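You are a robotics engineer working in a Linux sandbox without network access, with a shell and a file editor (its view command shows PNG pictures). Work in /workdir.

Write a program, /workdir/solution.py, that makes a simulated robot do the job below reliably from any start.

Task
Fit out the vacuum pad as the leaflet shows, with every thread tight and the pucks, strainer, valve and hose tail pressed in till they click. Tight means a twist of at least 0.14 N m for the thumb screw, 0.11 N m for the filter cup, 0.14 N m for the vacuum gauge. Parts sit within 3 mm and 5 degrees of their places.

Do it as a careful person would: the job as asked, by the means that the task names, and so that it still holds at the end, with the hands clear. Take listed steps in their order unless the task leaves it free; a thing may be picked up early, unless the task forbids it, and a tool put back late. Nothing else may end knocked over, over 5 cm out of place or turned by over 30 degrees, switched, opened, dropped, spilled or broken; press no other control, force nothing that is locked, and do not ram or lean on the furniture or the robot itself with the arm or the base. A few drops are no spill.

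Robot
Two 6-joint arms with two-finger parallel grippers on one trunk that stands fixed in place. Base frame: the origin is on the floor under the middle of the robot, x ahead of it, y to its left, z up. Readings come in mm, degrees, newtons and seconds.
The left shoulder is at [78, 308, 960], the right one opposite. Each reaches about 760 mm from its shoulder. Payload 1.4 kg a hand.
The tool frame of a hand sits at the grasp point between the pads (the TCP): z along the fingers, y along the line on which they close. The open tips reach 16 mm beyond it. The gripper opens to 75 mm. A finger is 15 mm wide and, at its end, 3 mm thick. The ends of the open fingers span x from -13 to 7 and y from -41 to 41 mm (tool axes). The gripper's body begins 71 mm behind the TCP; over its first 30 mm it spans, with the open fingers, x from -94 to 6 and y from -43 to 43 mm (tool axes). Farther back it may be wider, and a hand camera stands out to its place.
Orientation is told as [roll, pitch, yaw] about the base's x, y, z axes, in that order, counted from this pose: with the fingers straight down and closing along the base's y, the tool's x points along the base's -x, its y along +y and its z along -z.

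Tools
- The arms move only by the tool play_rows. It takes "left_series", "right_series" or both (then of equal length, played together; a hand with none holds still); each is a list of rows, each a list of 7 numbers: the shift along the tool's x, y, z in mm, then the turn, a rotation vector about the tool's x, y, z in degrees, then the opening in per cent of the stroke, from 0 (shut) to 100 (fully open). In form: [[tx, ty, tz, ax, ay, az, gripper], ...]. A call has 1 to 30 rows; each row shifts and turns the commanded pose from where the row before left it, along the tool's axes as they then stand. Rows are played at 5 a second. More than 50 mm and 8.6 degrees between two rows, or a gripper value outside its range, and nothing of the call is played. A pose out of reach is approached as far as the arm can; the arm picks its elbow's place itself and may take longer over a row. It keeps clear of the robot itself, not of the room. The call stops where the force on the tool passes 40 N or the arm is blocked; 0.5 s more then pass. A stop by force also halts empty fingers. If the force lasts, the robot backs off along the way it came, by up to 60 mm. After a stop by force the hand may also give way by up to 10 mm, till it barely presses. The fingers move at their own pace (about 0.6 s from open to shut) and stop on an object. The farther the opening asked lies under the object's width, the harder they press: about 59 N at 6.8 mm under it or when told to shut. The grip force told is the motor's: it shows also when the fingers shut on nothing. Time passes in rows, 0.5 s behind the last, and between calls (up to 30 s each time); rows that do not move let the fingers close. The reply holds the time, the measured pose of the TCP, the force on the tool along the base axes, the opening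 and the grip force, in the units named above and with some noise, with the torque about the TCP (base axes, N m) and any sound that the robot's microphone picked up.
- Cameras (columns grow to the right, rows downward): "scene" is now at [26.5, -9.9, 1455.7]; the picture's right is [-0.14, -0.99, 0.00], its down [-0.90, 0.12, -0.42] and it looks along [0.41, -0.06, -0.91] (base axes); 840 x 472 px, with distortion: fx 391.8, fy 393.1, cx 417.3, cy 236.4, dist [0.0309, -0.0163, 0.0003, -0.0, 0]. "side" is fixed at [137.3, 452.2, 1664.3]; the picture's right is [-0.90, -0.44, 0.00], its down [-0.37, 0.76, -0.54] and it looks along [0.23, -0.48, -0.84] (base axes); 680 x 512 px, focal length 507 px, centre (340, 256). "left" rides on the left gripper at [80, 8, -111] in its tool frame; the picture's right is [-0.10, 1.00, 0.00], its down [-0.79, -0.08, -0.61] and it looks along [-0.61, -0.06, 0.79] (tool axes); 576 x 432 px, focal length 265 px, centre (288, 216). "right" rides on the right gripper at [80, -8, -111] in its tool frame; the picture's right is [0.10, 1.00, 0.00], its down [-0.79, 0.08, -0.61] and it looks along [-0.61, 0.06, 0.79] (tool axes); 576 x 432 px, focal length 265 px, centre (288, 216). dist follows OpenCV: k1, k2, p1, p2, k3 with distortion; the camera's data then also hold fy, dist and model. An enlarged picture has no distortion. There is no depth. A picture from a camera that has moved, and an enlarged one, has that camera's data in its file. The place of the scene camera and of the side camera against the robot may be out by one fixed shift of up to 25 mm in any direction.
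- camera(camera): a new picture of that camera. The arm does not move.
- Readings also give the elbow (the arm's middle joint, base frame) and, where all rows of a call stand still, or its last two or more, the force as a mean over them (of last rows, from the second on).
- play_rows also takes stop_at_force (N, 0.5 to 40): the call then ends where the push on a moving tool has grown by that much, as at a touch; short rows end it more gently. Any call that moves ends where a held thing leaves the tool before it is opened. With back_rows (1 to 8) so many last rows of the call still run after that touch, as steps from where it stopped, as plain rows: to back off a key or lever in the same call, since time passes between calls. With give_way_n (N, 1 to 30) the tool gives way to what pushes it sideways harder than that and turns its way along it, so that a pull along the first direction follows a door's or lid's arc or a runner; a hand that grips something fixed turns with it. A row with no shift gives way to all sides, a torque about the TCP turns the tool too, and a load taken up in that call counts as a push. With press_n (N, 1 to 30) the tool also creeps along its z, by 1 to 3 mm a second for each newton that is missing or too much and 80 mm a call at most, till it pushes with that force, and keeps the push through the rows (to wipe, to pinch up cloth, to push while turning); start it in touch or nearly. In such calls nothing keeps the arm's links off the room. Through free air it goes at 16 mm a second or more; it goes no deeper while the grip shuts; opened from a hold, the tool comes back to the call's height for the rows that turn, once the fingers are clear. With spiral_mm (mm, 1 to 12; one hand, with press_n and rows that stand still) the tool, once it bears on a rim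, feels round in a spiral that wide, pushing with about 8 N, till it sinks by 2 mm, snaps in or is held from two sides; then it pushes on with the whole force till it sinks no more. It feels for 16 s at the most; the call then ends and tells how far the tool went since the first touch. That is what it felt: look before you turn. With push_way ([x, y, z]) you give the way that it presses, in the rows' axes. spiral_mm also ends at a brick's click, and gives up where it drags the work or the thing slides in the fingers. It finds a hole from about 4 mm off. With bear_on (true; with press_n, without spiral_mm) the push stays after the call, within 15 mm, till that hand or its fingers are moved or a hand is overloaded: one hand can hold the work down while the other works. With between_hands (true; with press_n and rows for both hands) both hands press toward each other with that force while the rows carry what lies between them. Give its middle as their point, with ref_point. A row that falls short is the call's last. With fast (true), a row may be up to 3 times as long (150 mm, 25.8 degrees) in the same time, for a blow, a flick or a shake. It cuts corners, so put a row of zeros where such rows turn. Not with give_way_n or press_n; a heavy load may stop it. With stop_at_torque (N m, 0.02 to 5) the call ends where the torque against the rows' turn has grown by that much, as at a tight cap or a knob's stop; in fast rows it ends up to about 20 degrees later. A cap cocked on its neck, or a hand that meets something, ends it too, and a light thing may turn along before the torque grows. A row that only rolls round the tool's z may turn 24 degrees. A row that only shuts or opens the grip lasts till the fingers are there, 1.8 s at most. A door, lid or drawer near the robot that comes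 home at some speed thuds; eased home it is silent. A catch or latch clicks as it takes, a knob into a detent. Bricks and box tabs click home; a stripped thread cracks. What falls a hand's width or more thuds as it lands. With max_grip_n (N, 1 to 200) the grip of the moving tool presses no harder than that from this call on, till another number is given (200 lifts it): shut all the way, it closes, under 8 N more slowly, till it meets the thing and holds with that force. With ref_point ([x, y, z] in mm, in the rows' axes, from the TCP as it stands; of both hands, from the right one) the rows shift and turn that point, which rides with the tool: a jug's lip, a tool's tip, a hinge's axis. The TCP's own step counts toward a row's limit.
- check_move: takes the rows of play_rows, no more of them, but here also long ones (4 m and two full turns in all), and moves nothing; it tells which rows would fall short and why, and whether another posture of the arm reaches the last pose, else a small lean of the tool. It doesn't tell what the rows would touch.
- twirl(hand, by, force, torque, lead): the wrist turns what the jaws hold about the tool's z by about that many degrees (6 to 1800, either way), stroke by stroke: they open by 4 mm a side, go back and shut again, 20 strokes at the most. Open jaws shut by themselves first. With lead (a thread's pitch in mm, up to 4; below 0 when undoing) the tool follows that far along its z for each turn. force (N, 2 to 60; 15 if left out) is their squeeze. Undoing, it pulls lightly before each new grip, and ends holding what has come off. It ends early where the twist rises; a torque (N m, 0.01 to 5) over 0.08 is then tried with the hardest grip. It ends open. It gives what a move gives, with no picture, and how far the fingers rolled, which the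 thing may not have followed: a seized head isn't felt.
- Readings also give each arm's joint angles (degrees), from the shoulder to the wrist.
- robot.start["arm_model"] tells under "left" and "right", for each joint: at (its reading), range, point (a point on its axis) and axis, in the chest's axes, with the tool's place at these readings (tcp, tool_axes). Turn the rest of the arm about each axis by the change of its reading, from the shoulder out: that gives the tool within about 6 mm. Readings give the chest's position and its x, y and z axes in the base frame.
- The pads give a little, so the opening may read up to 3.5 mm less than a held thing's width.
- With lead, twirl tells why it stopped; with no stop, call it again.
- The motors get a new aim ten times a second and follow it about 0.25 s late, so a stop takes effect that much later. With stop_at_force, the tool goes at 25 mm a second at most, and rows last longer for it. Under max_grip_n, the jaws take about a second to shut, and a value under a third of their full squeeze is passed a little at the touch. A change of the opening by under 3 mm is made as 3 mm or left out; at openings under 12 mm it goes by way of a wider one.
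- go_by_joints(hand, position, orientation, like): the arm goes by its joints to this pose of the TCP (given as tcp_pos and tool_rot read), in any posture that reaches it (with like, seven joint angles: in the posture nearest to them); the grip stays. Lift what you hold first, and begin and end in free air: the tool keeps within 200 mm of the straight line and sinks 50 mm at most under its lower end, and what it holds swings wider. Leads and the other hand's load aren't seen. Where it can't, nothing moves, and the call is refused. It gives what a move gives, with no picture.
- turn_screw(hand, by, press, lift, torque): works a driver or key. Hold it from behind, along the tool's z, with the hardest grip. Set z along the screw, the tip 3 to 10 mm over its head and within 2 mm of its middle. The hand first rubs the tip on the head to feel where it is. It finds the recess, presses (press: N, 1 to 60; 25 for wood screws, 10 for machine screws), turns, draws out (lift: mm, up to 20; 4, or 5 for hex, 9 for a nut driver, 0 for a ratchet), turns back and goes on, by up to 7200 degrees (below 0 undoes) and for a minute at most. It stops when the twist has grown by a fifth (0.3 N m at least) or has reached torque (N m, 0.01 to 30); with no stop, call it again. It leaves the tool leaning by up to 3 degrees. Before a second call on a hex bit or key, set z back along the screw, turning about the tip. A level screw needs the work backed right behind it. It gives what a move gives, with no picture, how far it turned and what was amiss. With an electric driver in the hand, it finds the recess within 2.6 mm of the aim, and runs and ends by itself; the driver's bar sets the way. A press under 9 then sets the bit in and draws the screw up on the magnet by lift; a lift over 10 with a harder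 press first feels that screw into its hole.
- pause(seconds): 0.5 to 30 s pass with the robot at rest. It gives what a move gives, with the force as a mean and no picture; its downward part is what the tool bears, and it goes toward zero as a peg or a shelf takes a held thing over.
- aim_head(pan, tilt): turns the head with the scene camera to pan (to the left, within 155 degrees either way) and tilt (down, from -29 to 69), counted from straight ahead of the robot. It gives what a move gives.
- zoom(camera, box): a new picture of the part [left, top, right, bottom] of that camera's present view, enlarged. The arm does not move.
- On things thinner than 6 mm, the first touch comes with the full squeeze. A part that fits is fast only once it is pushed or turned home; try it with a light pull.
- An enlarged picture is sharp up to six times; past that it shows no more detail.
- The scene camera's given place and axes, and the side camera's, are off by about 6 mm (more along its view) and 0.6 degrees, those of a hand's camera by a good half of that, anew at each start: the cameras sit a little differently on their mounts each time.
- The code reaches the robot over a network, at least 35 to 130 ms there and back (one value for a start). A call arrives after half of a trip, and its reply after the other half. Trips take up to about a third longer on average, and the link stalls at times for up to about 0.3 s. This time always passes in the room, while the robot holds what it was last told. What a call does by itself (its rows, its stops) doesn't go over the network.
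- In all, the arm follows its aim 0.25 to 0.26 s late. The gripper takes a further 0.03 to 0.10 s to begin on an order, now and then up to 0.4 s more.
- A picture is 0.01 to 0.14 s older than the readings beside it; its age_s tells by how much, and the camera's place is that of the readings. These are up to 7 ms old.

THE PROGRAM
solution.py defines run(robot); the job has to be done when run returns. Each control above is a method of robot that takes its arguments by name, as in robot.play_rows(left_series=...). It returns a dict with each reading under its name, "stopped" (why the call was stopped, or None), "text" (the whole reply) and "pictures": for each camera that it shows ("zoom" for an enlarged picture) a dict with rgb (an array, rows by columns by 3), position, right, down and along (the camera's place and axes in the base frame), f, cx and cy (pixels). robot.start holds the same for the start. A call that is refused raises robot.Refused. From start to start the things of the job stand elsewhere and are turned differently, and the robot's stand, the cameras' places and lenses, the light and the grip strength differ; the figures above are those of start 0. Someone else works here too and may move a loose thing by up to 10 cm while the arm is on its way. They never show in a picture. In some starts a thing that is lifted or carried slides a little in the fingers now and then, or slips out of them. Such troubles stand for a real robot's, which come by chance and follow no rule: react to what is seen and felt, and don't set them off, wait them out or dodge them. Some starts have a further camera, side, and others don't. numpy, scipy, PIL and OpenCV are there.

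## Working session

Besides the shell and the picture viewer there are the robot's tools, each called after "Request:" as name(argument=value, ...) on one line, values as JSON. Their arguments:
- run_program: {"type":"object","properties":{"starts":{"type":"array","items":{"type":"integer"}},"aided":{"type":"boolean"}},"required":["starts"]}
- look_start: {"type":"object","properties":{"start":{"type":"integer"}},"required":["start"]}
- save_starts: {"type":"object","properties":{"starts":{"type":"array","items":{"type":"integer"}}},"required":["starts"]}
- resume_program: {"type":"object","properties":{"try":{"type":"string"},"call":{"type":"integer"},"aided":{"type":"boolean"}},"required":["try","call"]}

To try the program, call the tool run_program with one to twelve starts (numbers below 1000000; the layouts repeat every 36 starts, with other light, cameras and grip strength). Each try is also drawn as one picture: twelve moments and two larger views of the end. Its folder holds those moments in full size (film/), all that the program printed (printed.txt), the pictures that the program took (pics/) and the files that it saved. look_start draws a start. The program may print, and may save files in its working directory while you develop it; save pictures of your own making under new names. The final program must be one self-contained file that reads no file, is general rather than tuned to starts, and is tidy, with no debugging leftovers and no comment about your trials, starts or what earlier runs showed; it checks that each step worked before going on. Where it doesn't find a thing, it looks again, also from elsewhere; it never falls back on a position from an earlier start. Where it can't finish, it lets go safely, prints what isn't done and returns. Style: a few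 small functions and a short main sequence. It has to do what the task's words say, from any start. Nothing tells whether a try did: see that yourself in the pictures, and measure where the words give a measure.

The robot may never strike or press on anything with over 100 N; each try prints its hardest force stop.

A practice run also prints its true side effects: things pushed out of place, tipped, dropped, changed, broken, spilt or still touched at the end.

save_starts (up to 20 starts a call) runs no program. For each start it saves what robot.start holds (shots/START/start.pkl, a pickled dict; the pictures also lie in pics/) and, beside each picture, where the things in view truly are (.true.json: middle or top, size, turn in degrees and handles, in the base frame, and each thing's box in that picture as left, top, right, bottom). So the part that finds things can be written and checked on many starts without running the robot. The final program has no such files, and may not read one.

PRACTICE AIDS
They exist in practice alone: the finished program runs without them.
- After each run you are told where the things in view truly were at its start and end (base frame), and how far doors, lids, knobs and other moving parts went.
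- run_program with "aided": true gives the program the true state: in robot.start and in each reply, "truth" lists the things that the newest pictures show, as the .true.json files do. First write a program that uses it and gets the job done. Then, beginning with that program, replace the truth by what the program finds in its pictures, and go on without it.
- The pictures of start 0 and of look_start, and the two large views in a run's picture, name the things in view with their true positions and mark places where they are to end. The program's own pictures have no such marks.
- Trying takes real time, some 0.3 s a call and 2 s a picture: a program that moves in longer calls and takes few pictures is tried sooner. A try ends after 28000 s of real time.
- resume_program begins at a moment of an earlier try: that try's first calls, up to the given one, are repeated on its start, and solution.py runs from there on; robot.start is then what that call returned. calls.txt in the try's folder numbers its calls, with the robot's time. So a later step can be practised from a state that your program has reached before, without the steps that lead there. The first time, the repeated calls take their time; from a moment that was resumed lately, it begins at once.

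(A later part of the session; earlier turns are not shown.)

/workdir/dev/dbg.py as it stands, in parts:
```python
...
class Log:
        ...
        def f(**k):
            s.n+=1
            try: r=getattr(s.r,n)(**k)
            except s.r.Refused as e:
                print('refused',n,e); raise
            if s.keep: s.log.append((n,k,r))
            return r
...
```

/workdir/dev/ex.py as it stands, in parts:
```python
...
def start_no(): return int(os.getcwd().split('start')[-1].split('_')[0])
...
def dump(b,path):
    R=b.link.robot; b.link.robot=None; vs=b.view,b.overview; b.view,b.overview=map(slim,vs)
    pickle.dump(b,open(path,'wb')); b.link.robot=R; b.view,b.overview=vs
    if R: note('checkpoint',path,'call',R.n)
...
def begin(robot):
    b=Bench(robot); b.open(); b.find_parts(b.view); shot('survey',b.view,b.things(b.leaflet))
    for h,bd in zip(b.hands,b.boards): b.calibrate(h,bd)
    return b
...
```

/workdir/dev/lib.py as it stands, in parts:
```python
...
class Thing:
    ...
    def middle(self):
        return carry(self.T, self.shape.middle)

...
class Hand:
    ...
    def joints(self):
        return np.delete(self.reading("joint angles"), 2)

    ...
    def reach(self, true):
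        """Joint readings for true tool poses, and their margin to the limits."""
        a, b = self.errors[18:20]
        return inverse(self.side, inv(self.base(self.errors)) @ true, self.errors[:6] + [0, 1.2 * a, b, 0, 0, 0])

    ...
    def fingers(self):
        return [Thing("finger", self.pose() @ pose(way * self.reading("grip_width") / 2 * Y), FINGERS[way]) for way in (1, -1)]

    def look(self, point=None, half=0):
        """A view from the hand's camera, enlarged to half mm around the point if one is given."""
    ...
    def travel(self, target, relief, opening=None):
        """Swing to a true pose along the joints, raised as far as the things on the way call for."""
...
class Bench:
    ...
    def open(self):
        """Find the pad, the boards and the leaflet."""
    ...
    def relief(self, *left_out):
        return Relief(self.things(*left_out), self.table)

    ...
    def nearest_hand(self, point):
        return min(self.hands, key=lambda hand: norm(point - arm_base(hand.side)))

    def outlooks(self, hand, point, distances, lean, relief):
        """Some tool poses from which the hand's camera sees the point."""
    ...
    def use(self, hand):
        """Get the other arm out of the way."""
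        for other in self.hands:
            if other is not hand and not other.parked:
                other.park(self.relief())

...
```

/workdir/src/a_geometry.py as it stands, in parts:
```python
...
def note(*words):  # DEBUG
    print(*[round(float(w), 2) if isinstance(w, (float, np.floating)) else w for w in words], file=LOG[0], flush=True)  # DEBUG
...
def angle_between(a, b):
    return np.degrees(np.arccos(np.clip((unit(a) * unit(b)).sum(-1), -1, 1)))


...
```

View /workdir/pics/m.png

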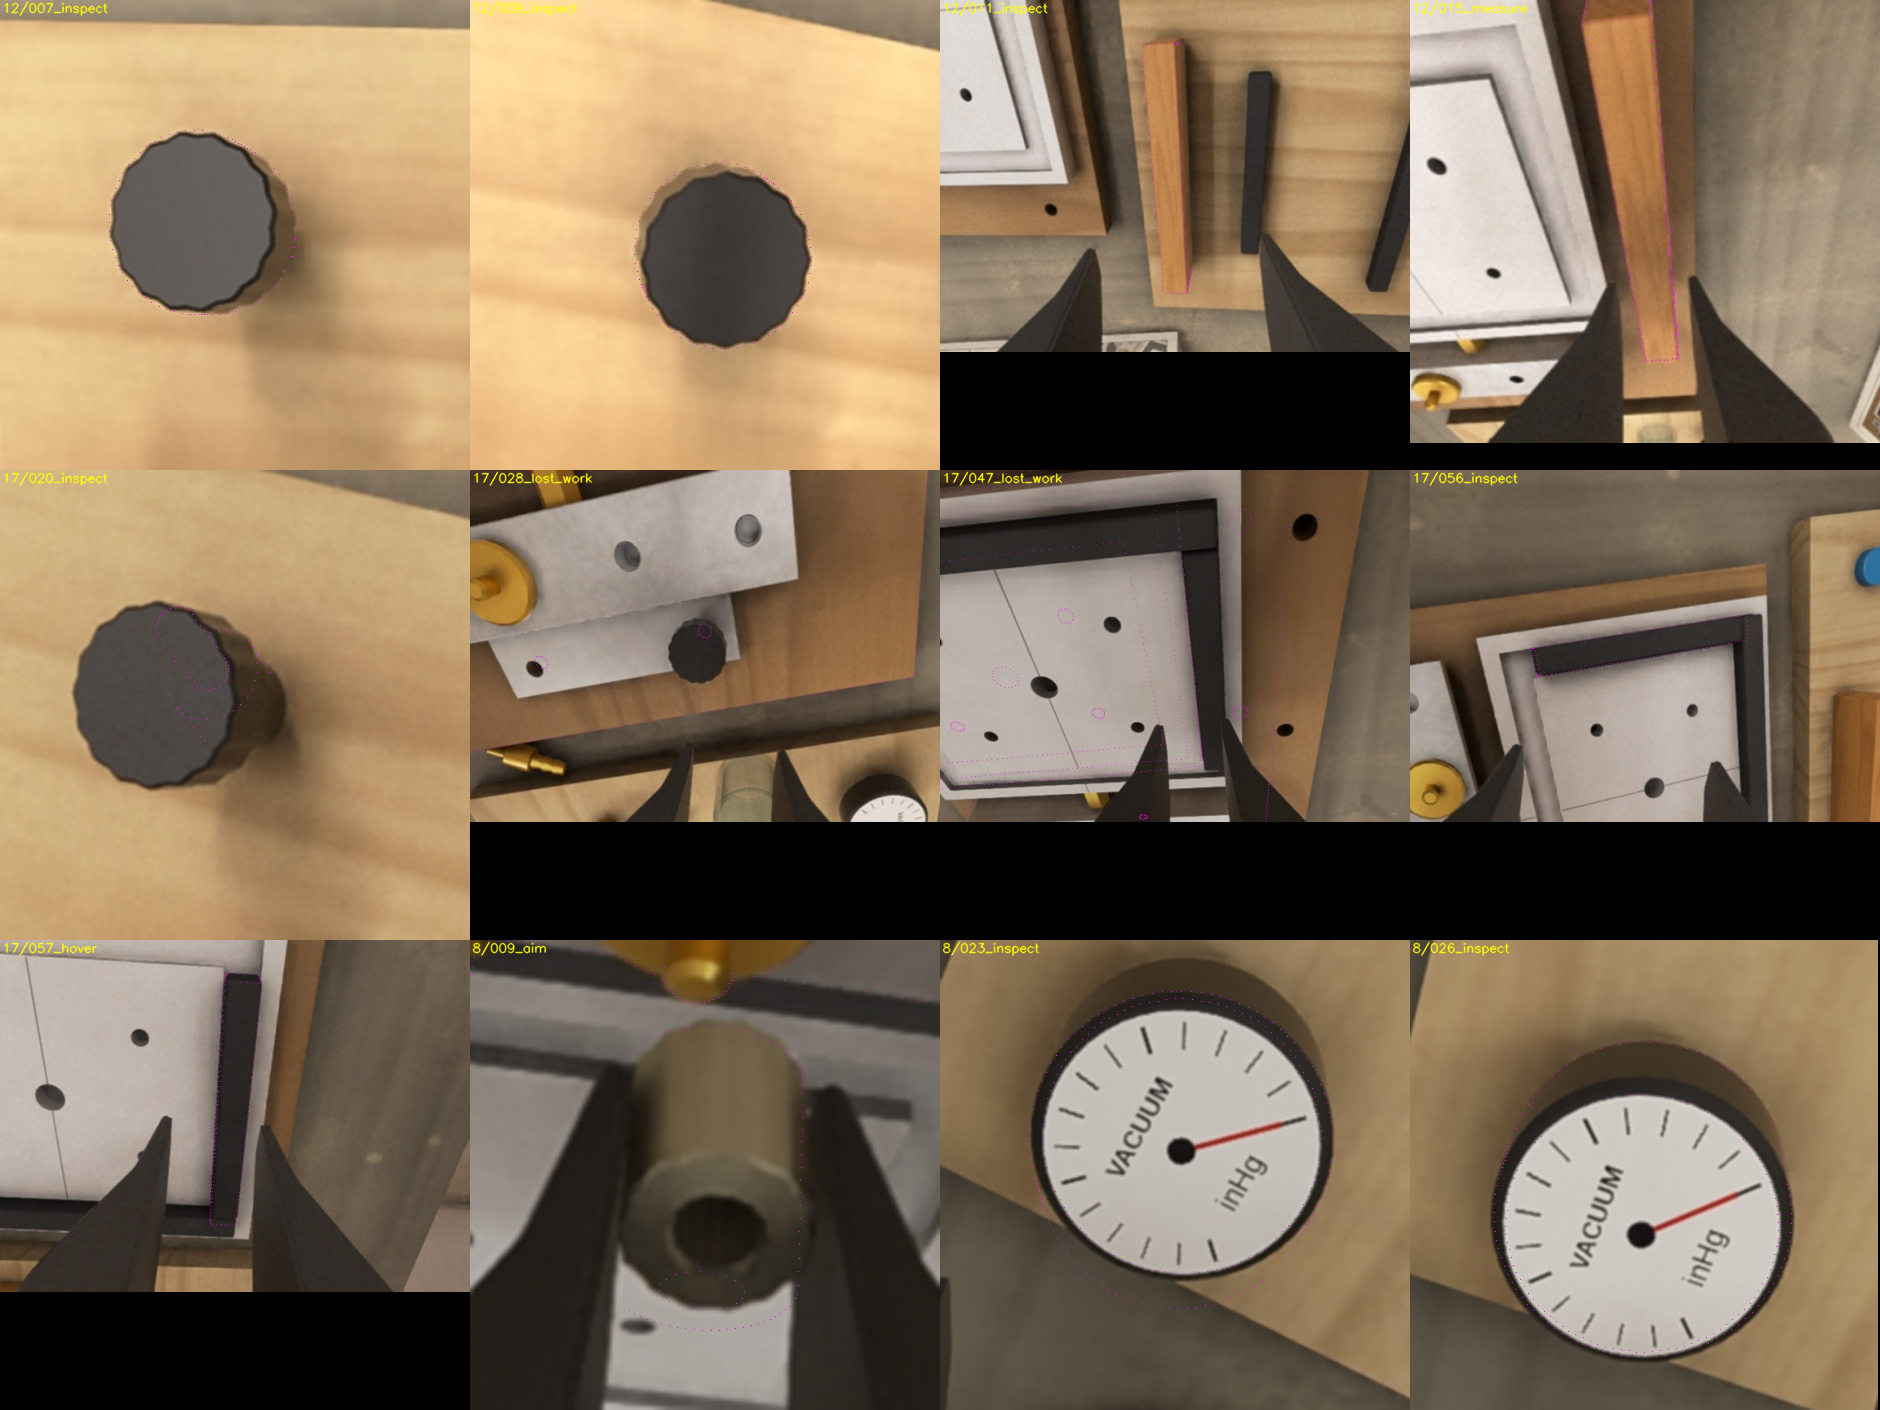

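```bash
cd /workdir; df -h . | tail -1; du -sh runs dev; cat > solution.py <<'E'
import sys; sys.path.insert(0,'/workdir/dev')
from ex import *
@safe
def run(robot):
    s=start_no(); b=begin(robot); relief=b.relief(); out=[]
    for hand in b.hands:
        b.use(hand)
        for k,t in enumerate(b.loose):
            if b.nearest_hand(t.middle()) is not hand: continue
            for want in (26,42):
                p=t.middle(); poses=b.outlooks(hand,p,150+t.shape.radius+np.array([0,40]),55,relief)
                if not len(poses): continue
                slant=angle_between((poses@hand.mount)[:,:3,3]-p,Z)
                try: hand.travel(poses[(abs(slant-want)+abs(hand.reach(poses)[0]-hand.joints()).max(1)/8).argmin()],relief,60)
                except Trouble as e: note('T',e)
                v=hand.look(p,t.shape.radius+28); v.rgb=np.rint(v.rgb).clip(0,255).astype(np.uint8)
                out.append((k,v,[f.T for f in hand.fingers()]))
    pickle.dump(out,open(f'/workdir/dev/ck/tour{s}.pkl','wb')); dump(b,f'/workdir/dev/ck/t{s}.pkl')
E
```

```text
/dev/vda        252G  5.7G   76G   7% /
2.8G	runs
1.3G	dev
```

Request:
run_program(starts=[1,2,3,4,6,9,10,16,22,23])

```text
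start 1: the program ran to its end; ended at 204 s after 155 calls; force stops 0; side effects: none; picture: runs/040_start1/film.png
truly, at the start (base frame, mm): vacuum pad middle [530.0, 110.0, 758.0], turned -90.0 degrees; long seal strip middle [560.0, 480.0, 764.0], turned -90.0 degrees; long seal strip middle [560.0, 436.0, 764.0], turned -90.0 degrees; short seal strip middle [503.0, 408.0, 764.0], turned -94.0 degrees; short seal strip middle [428.0, 266.0, 746.0], turned 92.0 degrees; wooden fence middle [560.0, 300.0, 770.0], turned 0.0 degrees; manifold block middle [560.0, -211.0, 778.0], turned -90.0 degrees; filter cartridge middle [453.0, -142.0, 770.0], turned 97.0 degrees; thumb screw middle [420.0, -200.0, 767.0], turned -90.0 degrees; thumb screw middle [505.0, -321.0, 748.0], turned -82.0 degrees; bronze strainer middle [420.0, -145.0, 758.0], turned -90.0 degrees; support puck middle [397.0, 529.0, 748.0], turned -126.0 degrees; support puck middle [420.0, 465.0, 757.0], turned -179.0 degrees; support puck middle [353.0, 455.0, 748.0], turned 41.0 degrees; support puck middle [569.0, 533.0, 748.0], turned 101.0 degrees; filter cup middle [542.0, -112.0, 778.0], turned 75.0 degrees
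truly, at the end (base frame, mm): vacuum pad middle [530.0, 110.0, 758.0], turned -90.0 degrees; long seal strip middle [560.0, 480.0, 764.0], turned -90.0 degrees; long seal strip middle [560.0, 436.0, 764.0], turned -90.0 degrees; short seal strip middle [503.0, 408.0, 764.0], turned -94.0 degrees; short seal strip middle [428.0, 266.0, 746.0], turned 92.0 degrees; wooden fence middle [560.0, 300.0, 770.0], turned 0.0 degrees; manifold block middle [560.0, -211.0, 778.0], turned -90.0 degrees; filter cartridge middle [453.0, -142.0, 770.0], turned 97.0 degrees; thumb screw middle [420.0, -200.0, 767.0], turned -90.0 degrees; thumb screw middle [505.0, -321.0, 748.0], turned -82.0 degrees; bronze strainer middle [420.0, -145.0, 758.0], turned -90.0 degrees; support puck middle [397.0, 529.0, 748.0], turned -126.0 degrees; support puck middle [420.0, 465.0, 757.0], turned -179.0 degrees; support puck middle [353.0, 455.0, 748.0], turned 41.0 degrees; support puck middle [569.0, 533.0, 748.0], turned 101.0 degrees; filter cup middle [632.0, -121.0, 778.0], turned 68.0 degrees
cpu 44

start 2: the program ran to its end; ended at 167 s after 133 calls; force stops 0; side effects: none; picture: runs/040_start2/film.png
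truly, at the start (base frame, mm): vacuum pad middle [471.0, -39.0, 758.0], turned -87.0 degrees; long seal strip middle [501.0, 367.0, 757.0], turned 104.0 degrees; long seal strip middle [493.0, 285.0, 764.0], turned 93.0 degrees; short seal strip middle [427.0, 195.0, 764.0], turned -1.0 degrees; short seal strip middle [510.0, 198.0, 764.0], turned -90.0 degrees; wooden fence middle [296.0, 325.0, 764.0], turned 83.0 degrees; manifold block middle [501.0, -380.0, 778.0], turned -180.0 degrees; filter cartridge middle [479.0, -223.0, 770.0], turned 38.0 degrees; thumb screw middle [370.0, -350.0, 767.0], turned -90.0 degrees; thumb screw middle [397.0, -480.0, 748.0], turned -106.0 degrees; bronze strainer middle [370.0, -295.0, 758.0], turned -90.0 degrees; support puck middle [383.0, 358.0, 757.0], turned 120.0 degrees; support puck middle [389.0, 417.0, 748.0], turned -27.0 degrees; support puck middle [328.0, 168.0, 748.0], turned -97.0 degrees; support puck middle [370.0, 165.0, 757.0], turned -90.0 degrees; filter cup middle [522.0, -240.0, 778.0], turned -90.0 degrees
truly, at the end (base frame, mm): vacuum pad middle [471.0, -39.0, 758.0], turned -87.0 degrees; long seal strip middle [501.0, 367.0, 757.0], turned 104.0 degrees; long seal strip middle [493.0, 285.0, 764.0], turned 93.0 degrees; short seal strip middle [427.0, 195.0, 764.0], turned -1.0 degrees; short seal strip middle [510.0, 198.0, 764.0], turned -90.0 degrees; wooden fence middle [296.0, 325.0, 764.0], turned 83.0 degrees; manifold block middle [501.0, -380.0, 778.0], turned -180.0 degrees; filter cartridge middle [479.0, -223.0, 770.0], turned 38.0 degrees; thumb screw middle [370.0, -350.0, 767.0], turned -90.0 degrees; thumb screw middle [397.0, -480.0, 748.0], turned -106.0 degrees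; bronze strainer middle [370.0, -295.0, 758.0], turned -90.0 degrees; support puck middle [383.0, 358.0, 757.0], turned 120.0 degrees; support puck middle [389.0, 417.0, 748.0], turned -27.0 degrees; support puck middle [328.0, 168.0, 748.0], turned -97.0 degrees; support puck middle [370.0, 165.0, 757.0], turned -90.0 degrees; filter cup middle [522.0, -240.0, 778.0], turned -90.0 degrees
cpu 37

start 3: the program ran to its end; ended at 238 s after 174 calls; force stops 0; side effects: none; picture: runs/040_start3/film.png
truly, at the start (base frame, mm): vacuum pad middle [530.0, -40.0, 758.0], turned -90.0 degrees; long seal strip middle [525.0, 346.0, 764.0], turned 77.0 degrees; long seal strip middle [560.0, 286.0, 764.0], turned -90.0 degrees; short seal strip middle [407.0, 143.0, 764.0], turned -114.0 degrees; short seal strip middle [560.0, 198.0, 764.0], turned -90.0 degrees; wooden fence middle [560.0, 150.0, 770.0], turned 0.0 degrees; manifold block middle [628.0, -371.0, 778.0], turned 178.0 degrees; filter cartridge middle [410.0, -192.0, 749.0], turned 0.0 degrees; thumb screw middle [420.0, -350.0, 767.0], turned -90.0 degrees; thumb screw middle [483.0, -472.0, 748.0], turned -58.0 degrees; bronze strainer middle [420.0, -295.0, 758.0], turned -90.0 degrees; support puck middle [348.0, 323.0, 748.0], turned -120.0 degrees; support puck middle [444.0, 398.0, 748.0], turned 166.0 degrees; support puck middle [420.0, 215.0, 757.0], turned -90.0 degrees; support puck middle [378.0, 260.0, 748.0], turned -24.0 degrees; filter cup middle [538.0, -213.0, 778.0], turned 31.0 degrees
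truly, at the end (base frame, mm): vacuum pad middle [530.0, -40.0, 758.0], turned -90.0 degrees; long seal strip middle [525.0, 346.0, 764.0], turned 77.0 degrees; long seal strip middle [560.0, 286.0, 764.0], turned -90.0 degrees; short seal strip middle [407.0, 143.0, 764.0], turned -114.0 degrees; short seal strip middle [560.0, 198.0, 764.0], turned -90.0 degrees; wooden fence middle [560.0, 150.0, 770.0], turned 0.0 degrees; manifold block middle [628.0, -371.0, 778.0], turned 178.0 degrees; filter cartridge middle [410.0, -192.0, 749.0], turned 0.0 degrees; thumb screw middle [420.0, -350.0, 767.0], turned -90.0 degrees; thumb screw middle [483.0, -472.0, 748.0], turned -58.0 degrees; bronze strainer middle [420.0, -295.0, 758.0], turned -90.0 degrees; support puck middle [348.0, 323.0, 748.0], turned -120.0 degrees; support puck middle [444.0, 398.0, 748.0], turned 166.0 degrees; support puck middle [420.0, 215.0, 757.0], turned -90.0 degrees; support puck middle [378.0, 260.0, 748.0], turned -24.0 degrees; filter cup middle [538.0, -213.0, 778.0], turned 31.0 degrees
cpu 54

start 4: the program ran to its end; ended at 178 s after 133 calls; force stops 0; side effects: none; picture: runs/040_start4/film.png
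truly, at the start (base frame, mm): vacuum pad middle [430.0, -90.0, 758.0], turned -90.0 degrees; long seal strip middle [460.0, 280.0, 764.0], turned -90.0 degrees; long seal strip middle [430.0, 240.0, 764.0], turned 93.0 degrees; short seal strip middle [276.0, 302.0, 760.0], turned -130.0 degrees; short seal strip middle [473.0, 169.0, 764.0], turned 59.0 degrees; wooden fence middle [460.0, 100.0, 770.0], turned 0.0 degrees; manifold block middle [481.0, -510.0, 774.0], turned 3.0 degrees; filter cartridge middle [356.0, -343.0, 770.0], turned -14.0 degrees; thumb screw middle [320.0, -400.0, 767.0], turned -90.0 degrees; thumb screw middle [371.0, -507.0, 748.0], turned -179.0 degrees; bronze strainer middle [320.0, -345.0, 758.0], turned -90.0 degrees; support puck middle [392.0, 320.0, 747.0], turned 7.0 degrees; support puck middle [351.0, 365.0, 748.0], turned 92.0 degrees; support puck middle [279.0, 82.0, 748.0], turned -51.0 degrees; support puck middle [320.0, 115.0, 757.0], turned -90.0 degrees; filter cup middle [448.0, -327.0, 778.0], turned 145.0 degrees
truly, at the end (base frame, mm): vacuum pad middle [430.0, -90.0, 758.0], turned -90.0 degrees; long seal strip middle [460.0, 280.0, 764.0], turned -90.0 degrees; long seal strip middle [430.0, 240.0, 764.0], turned 93.0 degrees; short seal strip middle [276.0, 302.0, 760.0], turned -130.0 degrees; short seal strip middle [473.0, 169.0, 764.0], turned 59.0 degrees; wooden fence middle [460.0, 100.0, 770.0], turned 0.0 degrees; manifold block middle [481.0, -510.0, 774.0], turned 3.0 degrees; filter cartridge middle [356.0, -343.0, 770.0], turned -14.0 degrees; thumb screw middle [320.0, -400.0, 767.0], turned -90.0 degrees; thumb screw middle [371.0, -507.0, 748.0], turned -179.0 degrees; bronze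 strainer middle [320.0, -345.0, 758.0], turned -90.0 degrees; support puck middle [392.0, 320.0, 747.0], turned 7.0 degrees; support puck middle [351.0, 365.0, 748.0], turned 92.0 degrees; support puck middle [279.0, 82.0, 748.0], turned -51.0 degrees; support puck middle [320.0, 115.0, 757.0], turned -90.0 degrees; filter cup middle [448.0, -327.0, 778.0], turned 145.0 degrees
cpu 35

start 6: the program ran to its end; ended at 170 s after 130 calls; force stops 0; side effects: none; picture: runs/040_start6/film.png
truly, at the start (base frame, mm): vacuum pad middle [521.0, -84.0, 758.0], turned -89.0 degrees; long seal strip middle [574.0, 140.0, 764.0], turned 84.0 degrees; long seal strip middle [560.0, 236.0, 764.0], turned -90.0 degrees; short seal strip middle [560.0, 192.0, 764.0], turned -90.0 degrees; short seal strip middle [383.0, 326.0, 746.0], turned -60.0 degrees; wooden fence middle [560.0, 100.0, 770.0], turned 0.0 degrees; manifold block middle [592.0, -422.0, 778.0], turned 98.0 degrees; filter cartridge middle [500.0, -237.0, 749.0], turned 2.0 degrees; thumb screw middle [415.0, -395.0, 767.0], turned -89.0 degrees; thumb screw middle [428.0, -526.0, 748.0], turned 67.0 degrees; bronze strainer middle [414.0, -340.0, 758.0], turned -89.0 degrees; support puck middle [482.0, 354.0, 748.0], turned -149.0 degrees; support puck middle [420.0, 215.0, 757.0], turned -90.0 degrees; support puck middle [420.0, 165.0, 757.0], turned -90.0 degrees; support puck middle [377.0, 185.0, 748.0], turned 21.0 degrees; filter cup middle [566.0, -283.0, 778.0], turned -89.0 degrees
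truly, at the end (base frame, mm): vacuum pad middle [521.0, -84.0, 758.0], turned -89.0 degrees; long seal strip middle [574.0, 140.0, 764.0], turned 84.0 degrees; long seal strip middle [560.0, 236.0, 764.0], turned -90.0 degrees; short seal strip middle [560.0, 192.0, 764.0], turned -90.0 degrees; short seal strip middle [383.0, 326.0, 746.0], turned -60.0 degrees; wooden fence middle [560.0, 100.0, 770.0], turned 0.0 degrees; manifold block middle [592.0, -422.0, 778.0], turned 98.0 degrees; filter cartridge middle [500.0, -237.0, 749.0], turned 2.0 degrees; thumb screw middle [415.0, -395.0, 767.0], turned -89.0 degrees; thumb screw middle [428.0, -526.0, 748.0], turned 67.0 degrees; bronze strainer middle [414.0, -340.0, 758.0], turned -89.0 degrees; support puck middle [482.0, 354.0, 748.0], turned -149.0 degrees; support puck middle [420.0, 215.0, 757.0], turned -90.0 degrees; support puck middle [420.0, 165.0, 757.0], turned -90.0 degrees; support puck middle [377.0, 185.0, 748.0], turned 21.0 degrees; filter cup middle [566.0, -283.0, 778.0], turned -89.0 degrees
cpu 40

start 9: the program ran to its end; ended at 181 s after 136 calls; force stops 0; side effects: none; picture: runs/040_start9/film.png
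truly, at the start (base frame, mm): vacuum pad middle [380.0, -40.0, 758.0], turned -90.0 degrees; long seal strip middle [410.0, 330.0, 764.0], turned -90.0 degrees; long seal strip middle [410.0, 286.0, 764.0], turned -90.0 degrees; short seal strip middle [260.0, 250.0, 764.0], turned -110.0 degrees; short seal strip middle [410.0, 198.0, 764.0], turned -90.0 degrees; wooden fence middle [410.0, 150.0, 770.0], turned 0.0 degrees; manifold block middle [411.0, -441.0, 778.0], turned 19.0 degrees; filter cartridge middle [321.0, -208.0, 770.0], turned -96.0 degrees; thumb screw middle [270.0, -350.0, 767.0], turned -90.0 degrees; thumb screw middle [256.0, -481.0, 748.0], turned -94.0 degrees; bronze strainer middle [270.0, -295.0, 758.0], turned -90.0 degrees; support puck middle [233.0, 350.0, 747.0], turned 32.0 degrees; support puck middle [311.0, 399.0, 748.0], turned -18.0 degrees; support puck middle [251.0, 121.0, 757.0], turned -77.0 degrees; support puck middle [270.0, 165.0, 757.0], turned -90.0 degrees; filter cup middle [207.0, -214.0, 758.0], turned 57.0 degrees
truly, at the end (base frame, mm): vacuum pad middle [380.0, -40.0, 758.0], turned -90.0 degrees; long seal strip middle [410.0, 330.0, 764.0], turned -90.0 degrees; long seal strip middle [410.0, 286.0, 764.0], turned -90.0 degrees; short seal strip middle [260.0, 250.0, 764.0], turned -110.0 degrees; short seal strip middle [410.0, 198.0, 764.0], turned -90.0 degrees; wooden fence middle [410.0, 150.0, 770.0], turned 0.0 degrees; manifold block middle [411.0, -441.0, 778.0], turned 19.0 degrees; filter cartridge middle [321.0, -208.0, 770.0], turned -96.0 degrees; thumb screw middle [270.0, -350.0, 767.0], turned -90.0 degrees; thumb screw middle [256.0, -481.0, 748.0], turned -94.0 degrees; bronze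 strainer middle [270.0, -295.0, 758.0], turned -90.0 degrees; support puck middle [233.0, 350.0, 747.0], turned 32.0 degrees; support puck middle [311.0, 399.0, 748.0], turned -18.0 degrees; support puck middle [251.0, 121.0, 757.0], turned -77.0 degrees; support puck middle [270.0, 165.0, 757.0], turned -90.0 degrees; filter cup middle [207.0, -214.0, 758.0], turned 57.0 degrees
cpu 37

start 10: the program ran to its end; ended at 179 s after 130 calls; force stops 0; side effects: none; picture: runs/040_start10/film.png
truly, at the start (base frame, mm): vacuum pad middle [553.0, -81.0, 758.0], turned 176.0 degrees; long seal strip middle [560.0, 280.0, 764.0], turned -90.0 degrees; long seal strip middle [540.0, 318.0, 746.0], turned 88.0 degrees; short seal strip middle [560.0, 192.0, 764.0], turned -90.0 degrees; short seal strip middle [560.0, 148.0, 764.0], turned -90.0 degrees; wooden fence middle [560.0, 100.0, 770.0], turned 0.0 degrees; manifold block middle [581.0, -496.0, 776.0], turned 57.0 degrees; filter cartridge middle [573.0, -343.0, 770.0], turned -116.0 degrees; thumb screw middle [420.0, -400.0, 767.0], turned -90.0 degrees; thumb screw middle [418.0, -508.0, 748.0], turned -175.0 degrees; bronze strainer middle [421.0, -216.0, 748.0], turned -49.0 degrees; support puck middle [498.0, 355.0, 748.0], turned 132.0 degrees; support puck middle [416.0, 351.0, 748.0], turned -141.0 degrees; support puck middle [379.0, 195.0, 750.0], turned 109.0 degrees; support puck middle [354.0, 87.0, 748.0], turned 156.0 degrees; filter cup middle [557.0, -292.0, 778.0], turned 10.0 degrees
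truly, at the end (base frame, mm): vacuum pad middle [553.0, -81.0, 758.0], turned 176.0 degrees; long seal strip middle [560.0, 280.0, 764.0], turned -90.0 degrees; long seal strip middle [540.0, 318.0, 746.0], turned 88.0 degrees; short seal strip middle [560.0, 192.0, 764.0], turned -90.0 degrees; short seal strip middle [560.0, 148.0, 764.0], turned -90.0 degrees; wooden fence middle [560.0, 100.0, 770.0], turned 0.0 degrees; manifold block middle [581.0, -496.0, 776.0], turned 57.0 degrees; filter cartridge middle [573.0, -343.0, 770.0], turned -116.0 degrees; thumb screw middle [420.0, -400.0, 767.0], turned -90.0 degrees; thumb screw middle [418.0, -508.0, 748.0], turned -175.0 degrees; bronze strainer middle [421.0, -216.0, 748.0], turned -49.0 degrees; support puck middle [498.0, 355.0, 748.0], turned 132.0 degrees; support puck middle [416.0, 351.0, 748.0], turned -141.0 degrees; support puck middle [379.0, 195.0, 750.0], turned 109.0 degrees; support puck middle [354.0, 87.0, 748.0], turned 156.0 degrees; filter cup middle [557.0, -292.0, 778.0], turned 10.0 degrees
cpu 46

start 16: the program ran to its end; ended at 173 s after 133 calls; force stops 0; side effects: none; picture: runs/040_start16/film.png
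truly, at the start (base frame, mm): vacuum pad middle [517.0, 14.0, 758.0], turned -91.0 degrees; long seal strip middle [560.0, 380.0, 764.0], turned -90.0 degrees; long seal strip middle [560.0, 336.0, 764.0], turned -90.0 degrees; short seal strip middle [560.0, 292.0, 764.0], turned -90.0 degrees; short seal strip middle [560.0, 248.0, 764.0], turned -90.0 degrees; wooden fence middle [560.0, 200.0, 770.0], turned 0.0 degrees; manifold block middle [542.0, -361.0, 778.0], turned -84.0 degrees; filter cartridge middle [505.0, -162.0, 770.0], turned -96.0 degrees; thumb screw middle [420.0, -300.0, 767.0], turned -90.0 degrees; thumb screw middle [420.0, -355.0, 767.0], turned -90.0 degrees; bronze strainer middle [445.0, -141.0, 748.0], turned 171.0 degrees; support puck middle [441.0, 464.0, 748.0], turned 79.0 degrees; support puck middle [440.0, 419.0, 748.0], turned 7.0 degrees; support puck middle [639.0, 417.0, 747.0], turned 157.0 degrees; support puck middle [420.0, 215.0, 757.0], turned -90.0 degrees; filter cup middle [572.0, -242.0, 778.0], turned -140.0 degrees
truly, at the end (base frame, mm): vacuum pad middle [517.0, 14.0, 758.0], turned -91.0 degrees; long seal strip middle [560.0, 380.0, 764.0], turned -90.0 degrees; long seal strip middle [560.0, 336.0, 764.0], turned -90.0 degrees; short seal strip middle [560.0, 292.0, 764.0], turned -90.0 degrees; short seal strip middle [560.0, 248.0, 764.0], turned -90.0 degrees; wooden fence middle [560.0, 200.0, 770.0], turned 0.0 degrees; manifold block middle [542.0, -361.0, 778.0], turned -84.0 degrees; filter cartridge middle [505.0, -162.0, 770.0], turned -96.0 degrees; thumb screw middle [420.0, -300.0, 767.0], turned -90.0 degrees; thumb screw middle [420.0, -355.0, 767.0], turned -90.0 degrees; bronze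 strainer middle [445.0, -141.0, 748.0], turned 171.0 degrees; support puck middle [441.0, 464.0, 748.0], turned 79.0 degrees; support puck middle [440.0, 419.0, 748.0], turned 7.0 degrees; support puck middle [639.0, 417.0, 747.0], turned 157.0 degrees; support puck middle [420.0, 215.0, 757.0], turned -90.0 degrees; filter cup middle [572.0, -242.0, 778.0], turned -140.0 degrees
cpu 32

start 22: the program ran to its end; ended at 181 s after 133 calls; force stops 0; side effects: none; picture: runs/040_start22/film.png
truly, at the start (base frame, mm): vacuum pad middle [422.0, -48.0, 758.0], turned -92.0 degrees; long seal strip middle [341.0, 259.0, 764.0], turned -176.0 degrees; long seal strip middle [448.0, 290.0, 764.0], turned -88.0 degrees; short seal strip middle [460.0, 373.0, 761.0], turned 20.0 degrees; short seal strip middle [466.0, 237.0, 764.0], turned -114.0 degrees; wooden fence middle [453.0, 154.0, 770.0], turned 2.0 degrees; manifold block middle [510.0, -407.0, 778.0], turned -91.0 degrees; filter cartridge middle [433.0, -295.0, 770.0], turned -170.0 degrees; thumb screw middle [320.0, -350.0, 767.0], turned -90.0 degrees; thumb screw middle [324.0, -461.0, 748.0], turned 163.0 degrees; bronze strainer middle [320.0, -295.0, 758.0], turned -90.0 degrees; support puck middle [289.0, 405.0, 748.0], turned -41.0 degrees; support puck middle [309.0, 264.0, 757.0], turned -88.0 degrees; support puck middle [307.0, 116.0, 747.0], turned -9.0 degrees; support puck middle [347.0, 122.0, 757.0], turned -128.0 degrees; filter cup middle [472.0, -240.0, 778.0], turned -90.0 degrees
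truly, at the end (base frame, mm): vacuum pad middle [422.0, -48.0, 758.0], turned -92.0 degrees; long seal strip middle [341.0, 259.0, 764.0], turned -176.0 degrees; long seal strip middle [448.0, 290.0, 764.0], turned -88.0 degrees; short seal strip middle [460.0, 373.0, 761.0], turned 20.0 degrees; short seal strip middle [466.0, 237.0, 764.0], turned -114.0 degrees; wooden fence middle [453.0, 154.0, 770.0], turned 2.0 degrees; manifold block middle [510.0, -407.0, 778.0], turned -91.0 degrees; filter cartridge middle [433.0, -295.0, 770.0], turned -170.0 degrees; thumb screw middle [320.0, -350.0, 767.0], turned -90.0 degrees; thumb screw middle [324.0, -461.0, 748.0], turned 163.0 degrees; bronze strainer middle [320.0, -295.0, 758.0], turned -90.0 degrees; support puck middle [289.0, 405.0, 748.0], turned -41.0 degrees; support puck middle [309.0, 264.0, 757.0], turned -88.0 degrees; support puck middle [307.0, 116.0, 747.0], turned -9.0 degrees; support puck middle [347.0, 122.0, 757.0], turned -128.0 degrees; filter cup middle [472.0, -240.0, 778.0], turned -90.0 degrees
cpu 39

start 23: the program ran to its end; ended at 169 s after 136 calls; force stops 0; side effects: none; picture: runs/040_start23/film.png
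truly, at the start (base frame, mm): vacuum pad middle [427.0, -40.0, 758.0], turned -88.0 degrees; long seal strip middle [460.0, 330.0, 764.0], turned -90.0 degrees; long seal strip middle [460.0, 286.0, 764.0], turned -90.0 degrees; short seal strip middle [460.0, 242.0, 764.0], turned -90.0 degrees; short seal strip middle [460.0, 198.0, 764.0], turned -90.0 degrees; wooden fence middle [460.0, 150.0, 770.0], turned 0.0 degrees; manifold block middle [442.0, -452.0, 774.0], turned -90.0 degrees; filter cartridge middle [423.0, -287.0, 770.0], turned -114.0 degrees; thumb screw middle [320.0, -350.0, 767.0], turned -90.0 degrees; thumb screw middle [276.0, -476.0, 748.0], turned -171.0 degrees; bronze strainer middle [320.0, -295.0, 758.0], turned -90.0 degrees; support puck middle [274.0, 290.0, 750.0], turned -92.0 degrees; support puck middle [285.0, 361.0, 747.0], turned -4.0 degrees; support puck middle [277.0, 155.0, 748.0], turned 179.0 degrees; support puck middle [320.0, 165.0, 757.0], turned -90.0 degrees; filter cup middle [472.0, -240.0, 778.0], turned -90.0 degrees
truly, at the end (base frame, mm): vacuum pad middle [427.0, -40.0, 758.0], turned -88.0 degrees; long seal strip middle [460.0, 330.0, 764.0], turned -90.0 degrees; long seal strip middle [460.0, 286.0, 764.0], turned -90.0 degrees; short seal strip middle [460.0, 242.0, 764.0], turned -90.0 degrees; short seal strip middle [460.0, 198.0, 764.0], turned -90.0 degrees; wooden fence middle [460.0, 150.0, 770.0], turned 0.0 degrees; manifold block middle [442.0, -452.0, 774.0], turned -90.0 degrees; filter cartridge middle [351.0, -331.0, 770.0], turned -125.0 degrees; thumb screw middle [320.0, -350.0, 767.0], turned -90.0 degrees; thumb screw middle [276.0, -476.0, 748.0], turned -171.0 degrees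; bronze strainer middle [320.0, -295.0, 758.0], turned -90.0 degrees; support puck middle [274.0, 290.0, 750.0], turned -92.0 degrees; support puck middle [285.0, 361.0, 747.0], turned -4.0 degrees; support puck middle [277.0, 155.0, 748.0], turned 179.0 degrees; support puck middle [320.0, 165.0, 757.0], turned -90.0 degrees; filter cup middle [472.0, -240.0, 778.0], turned -90.0 degrees
cpu 41
```

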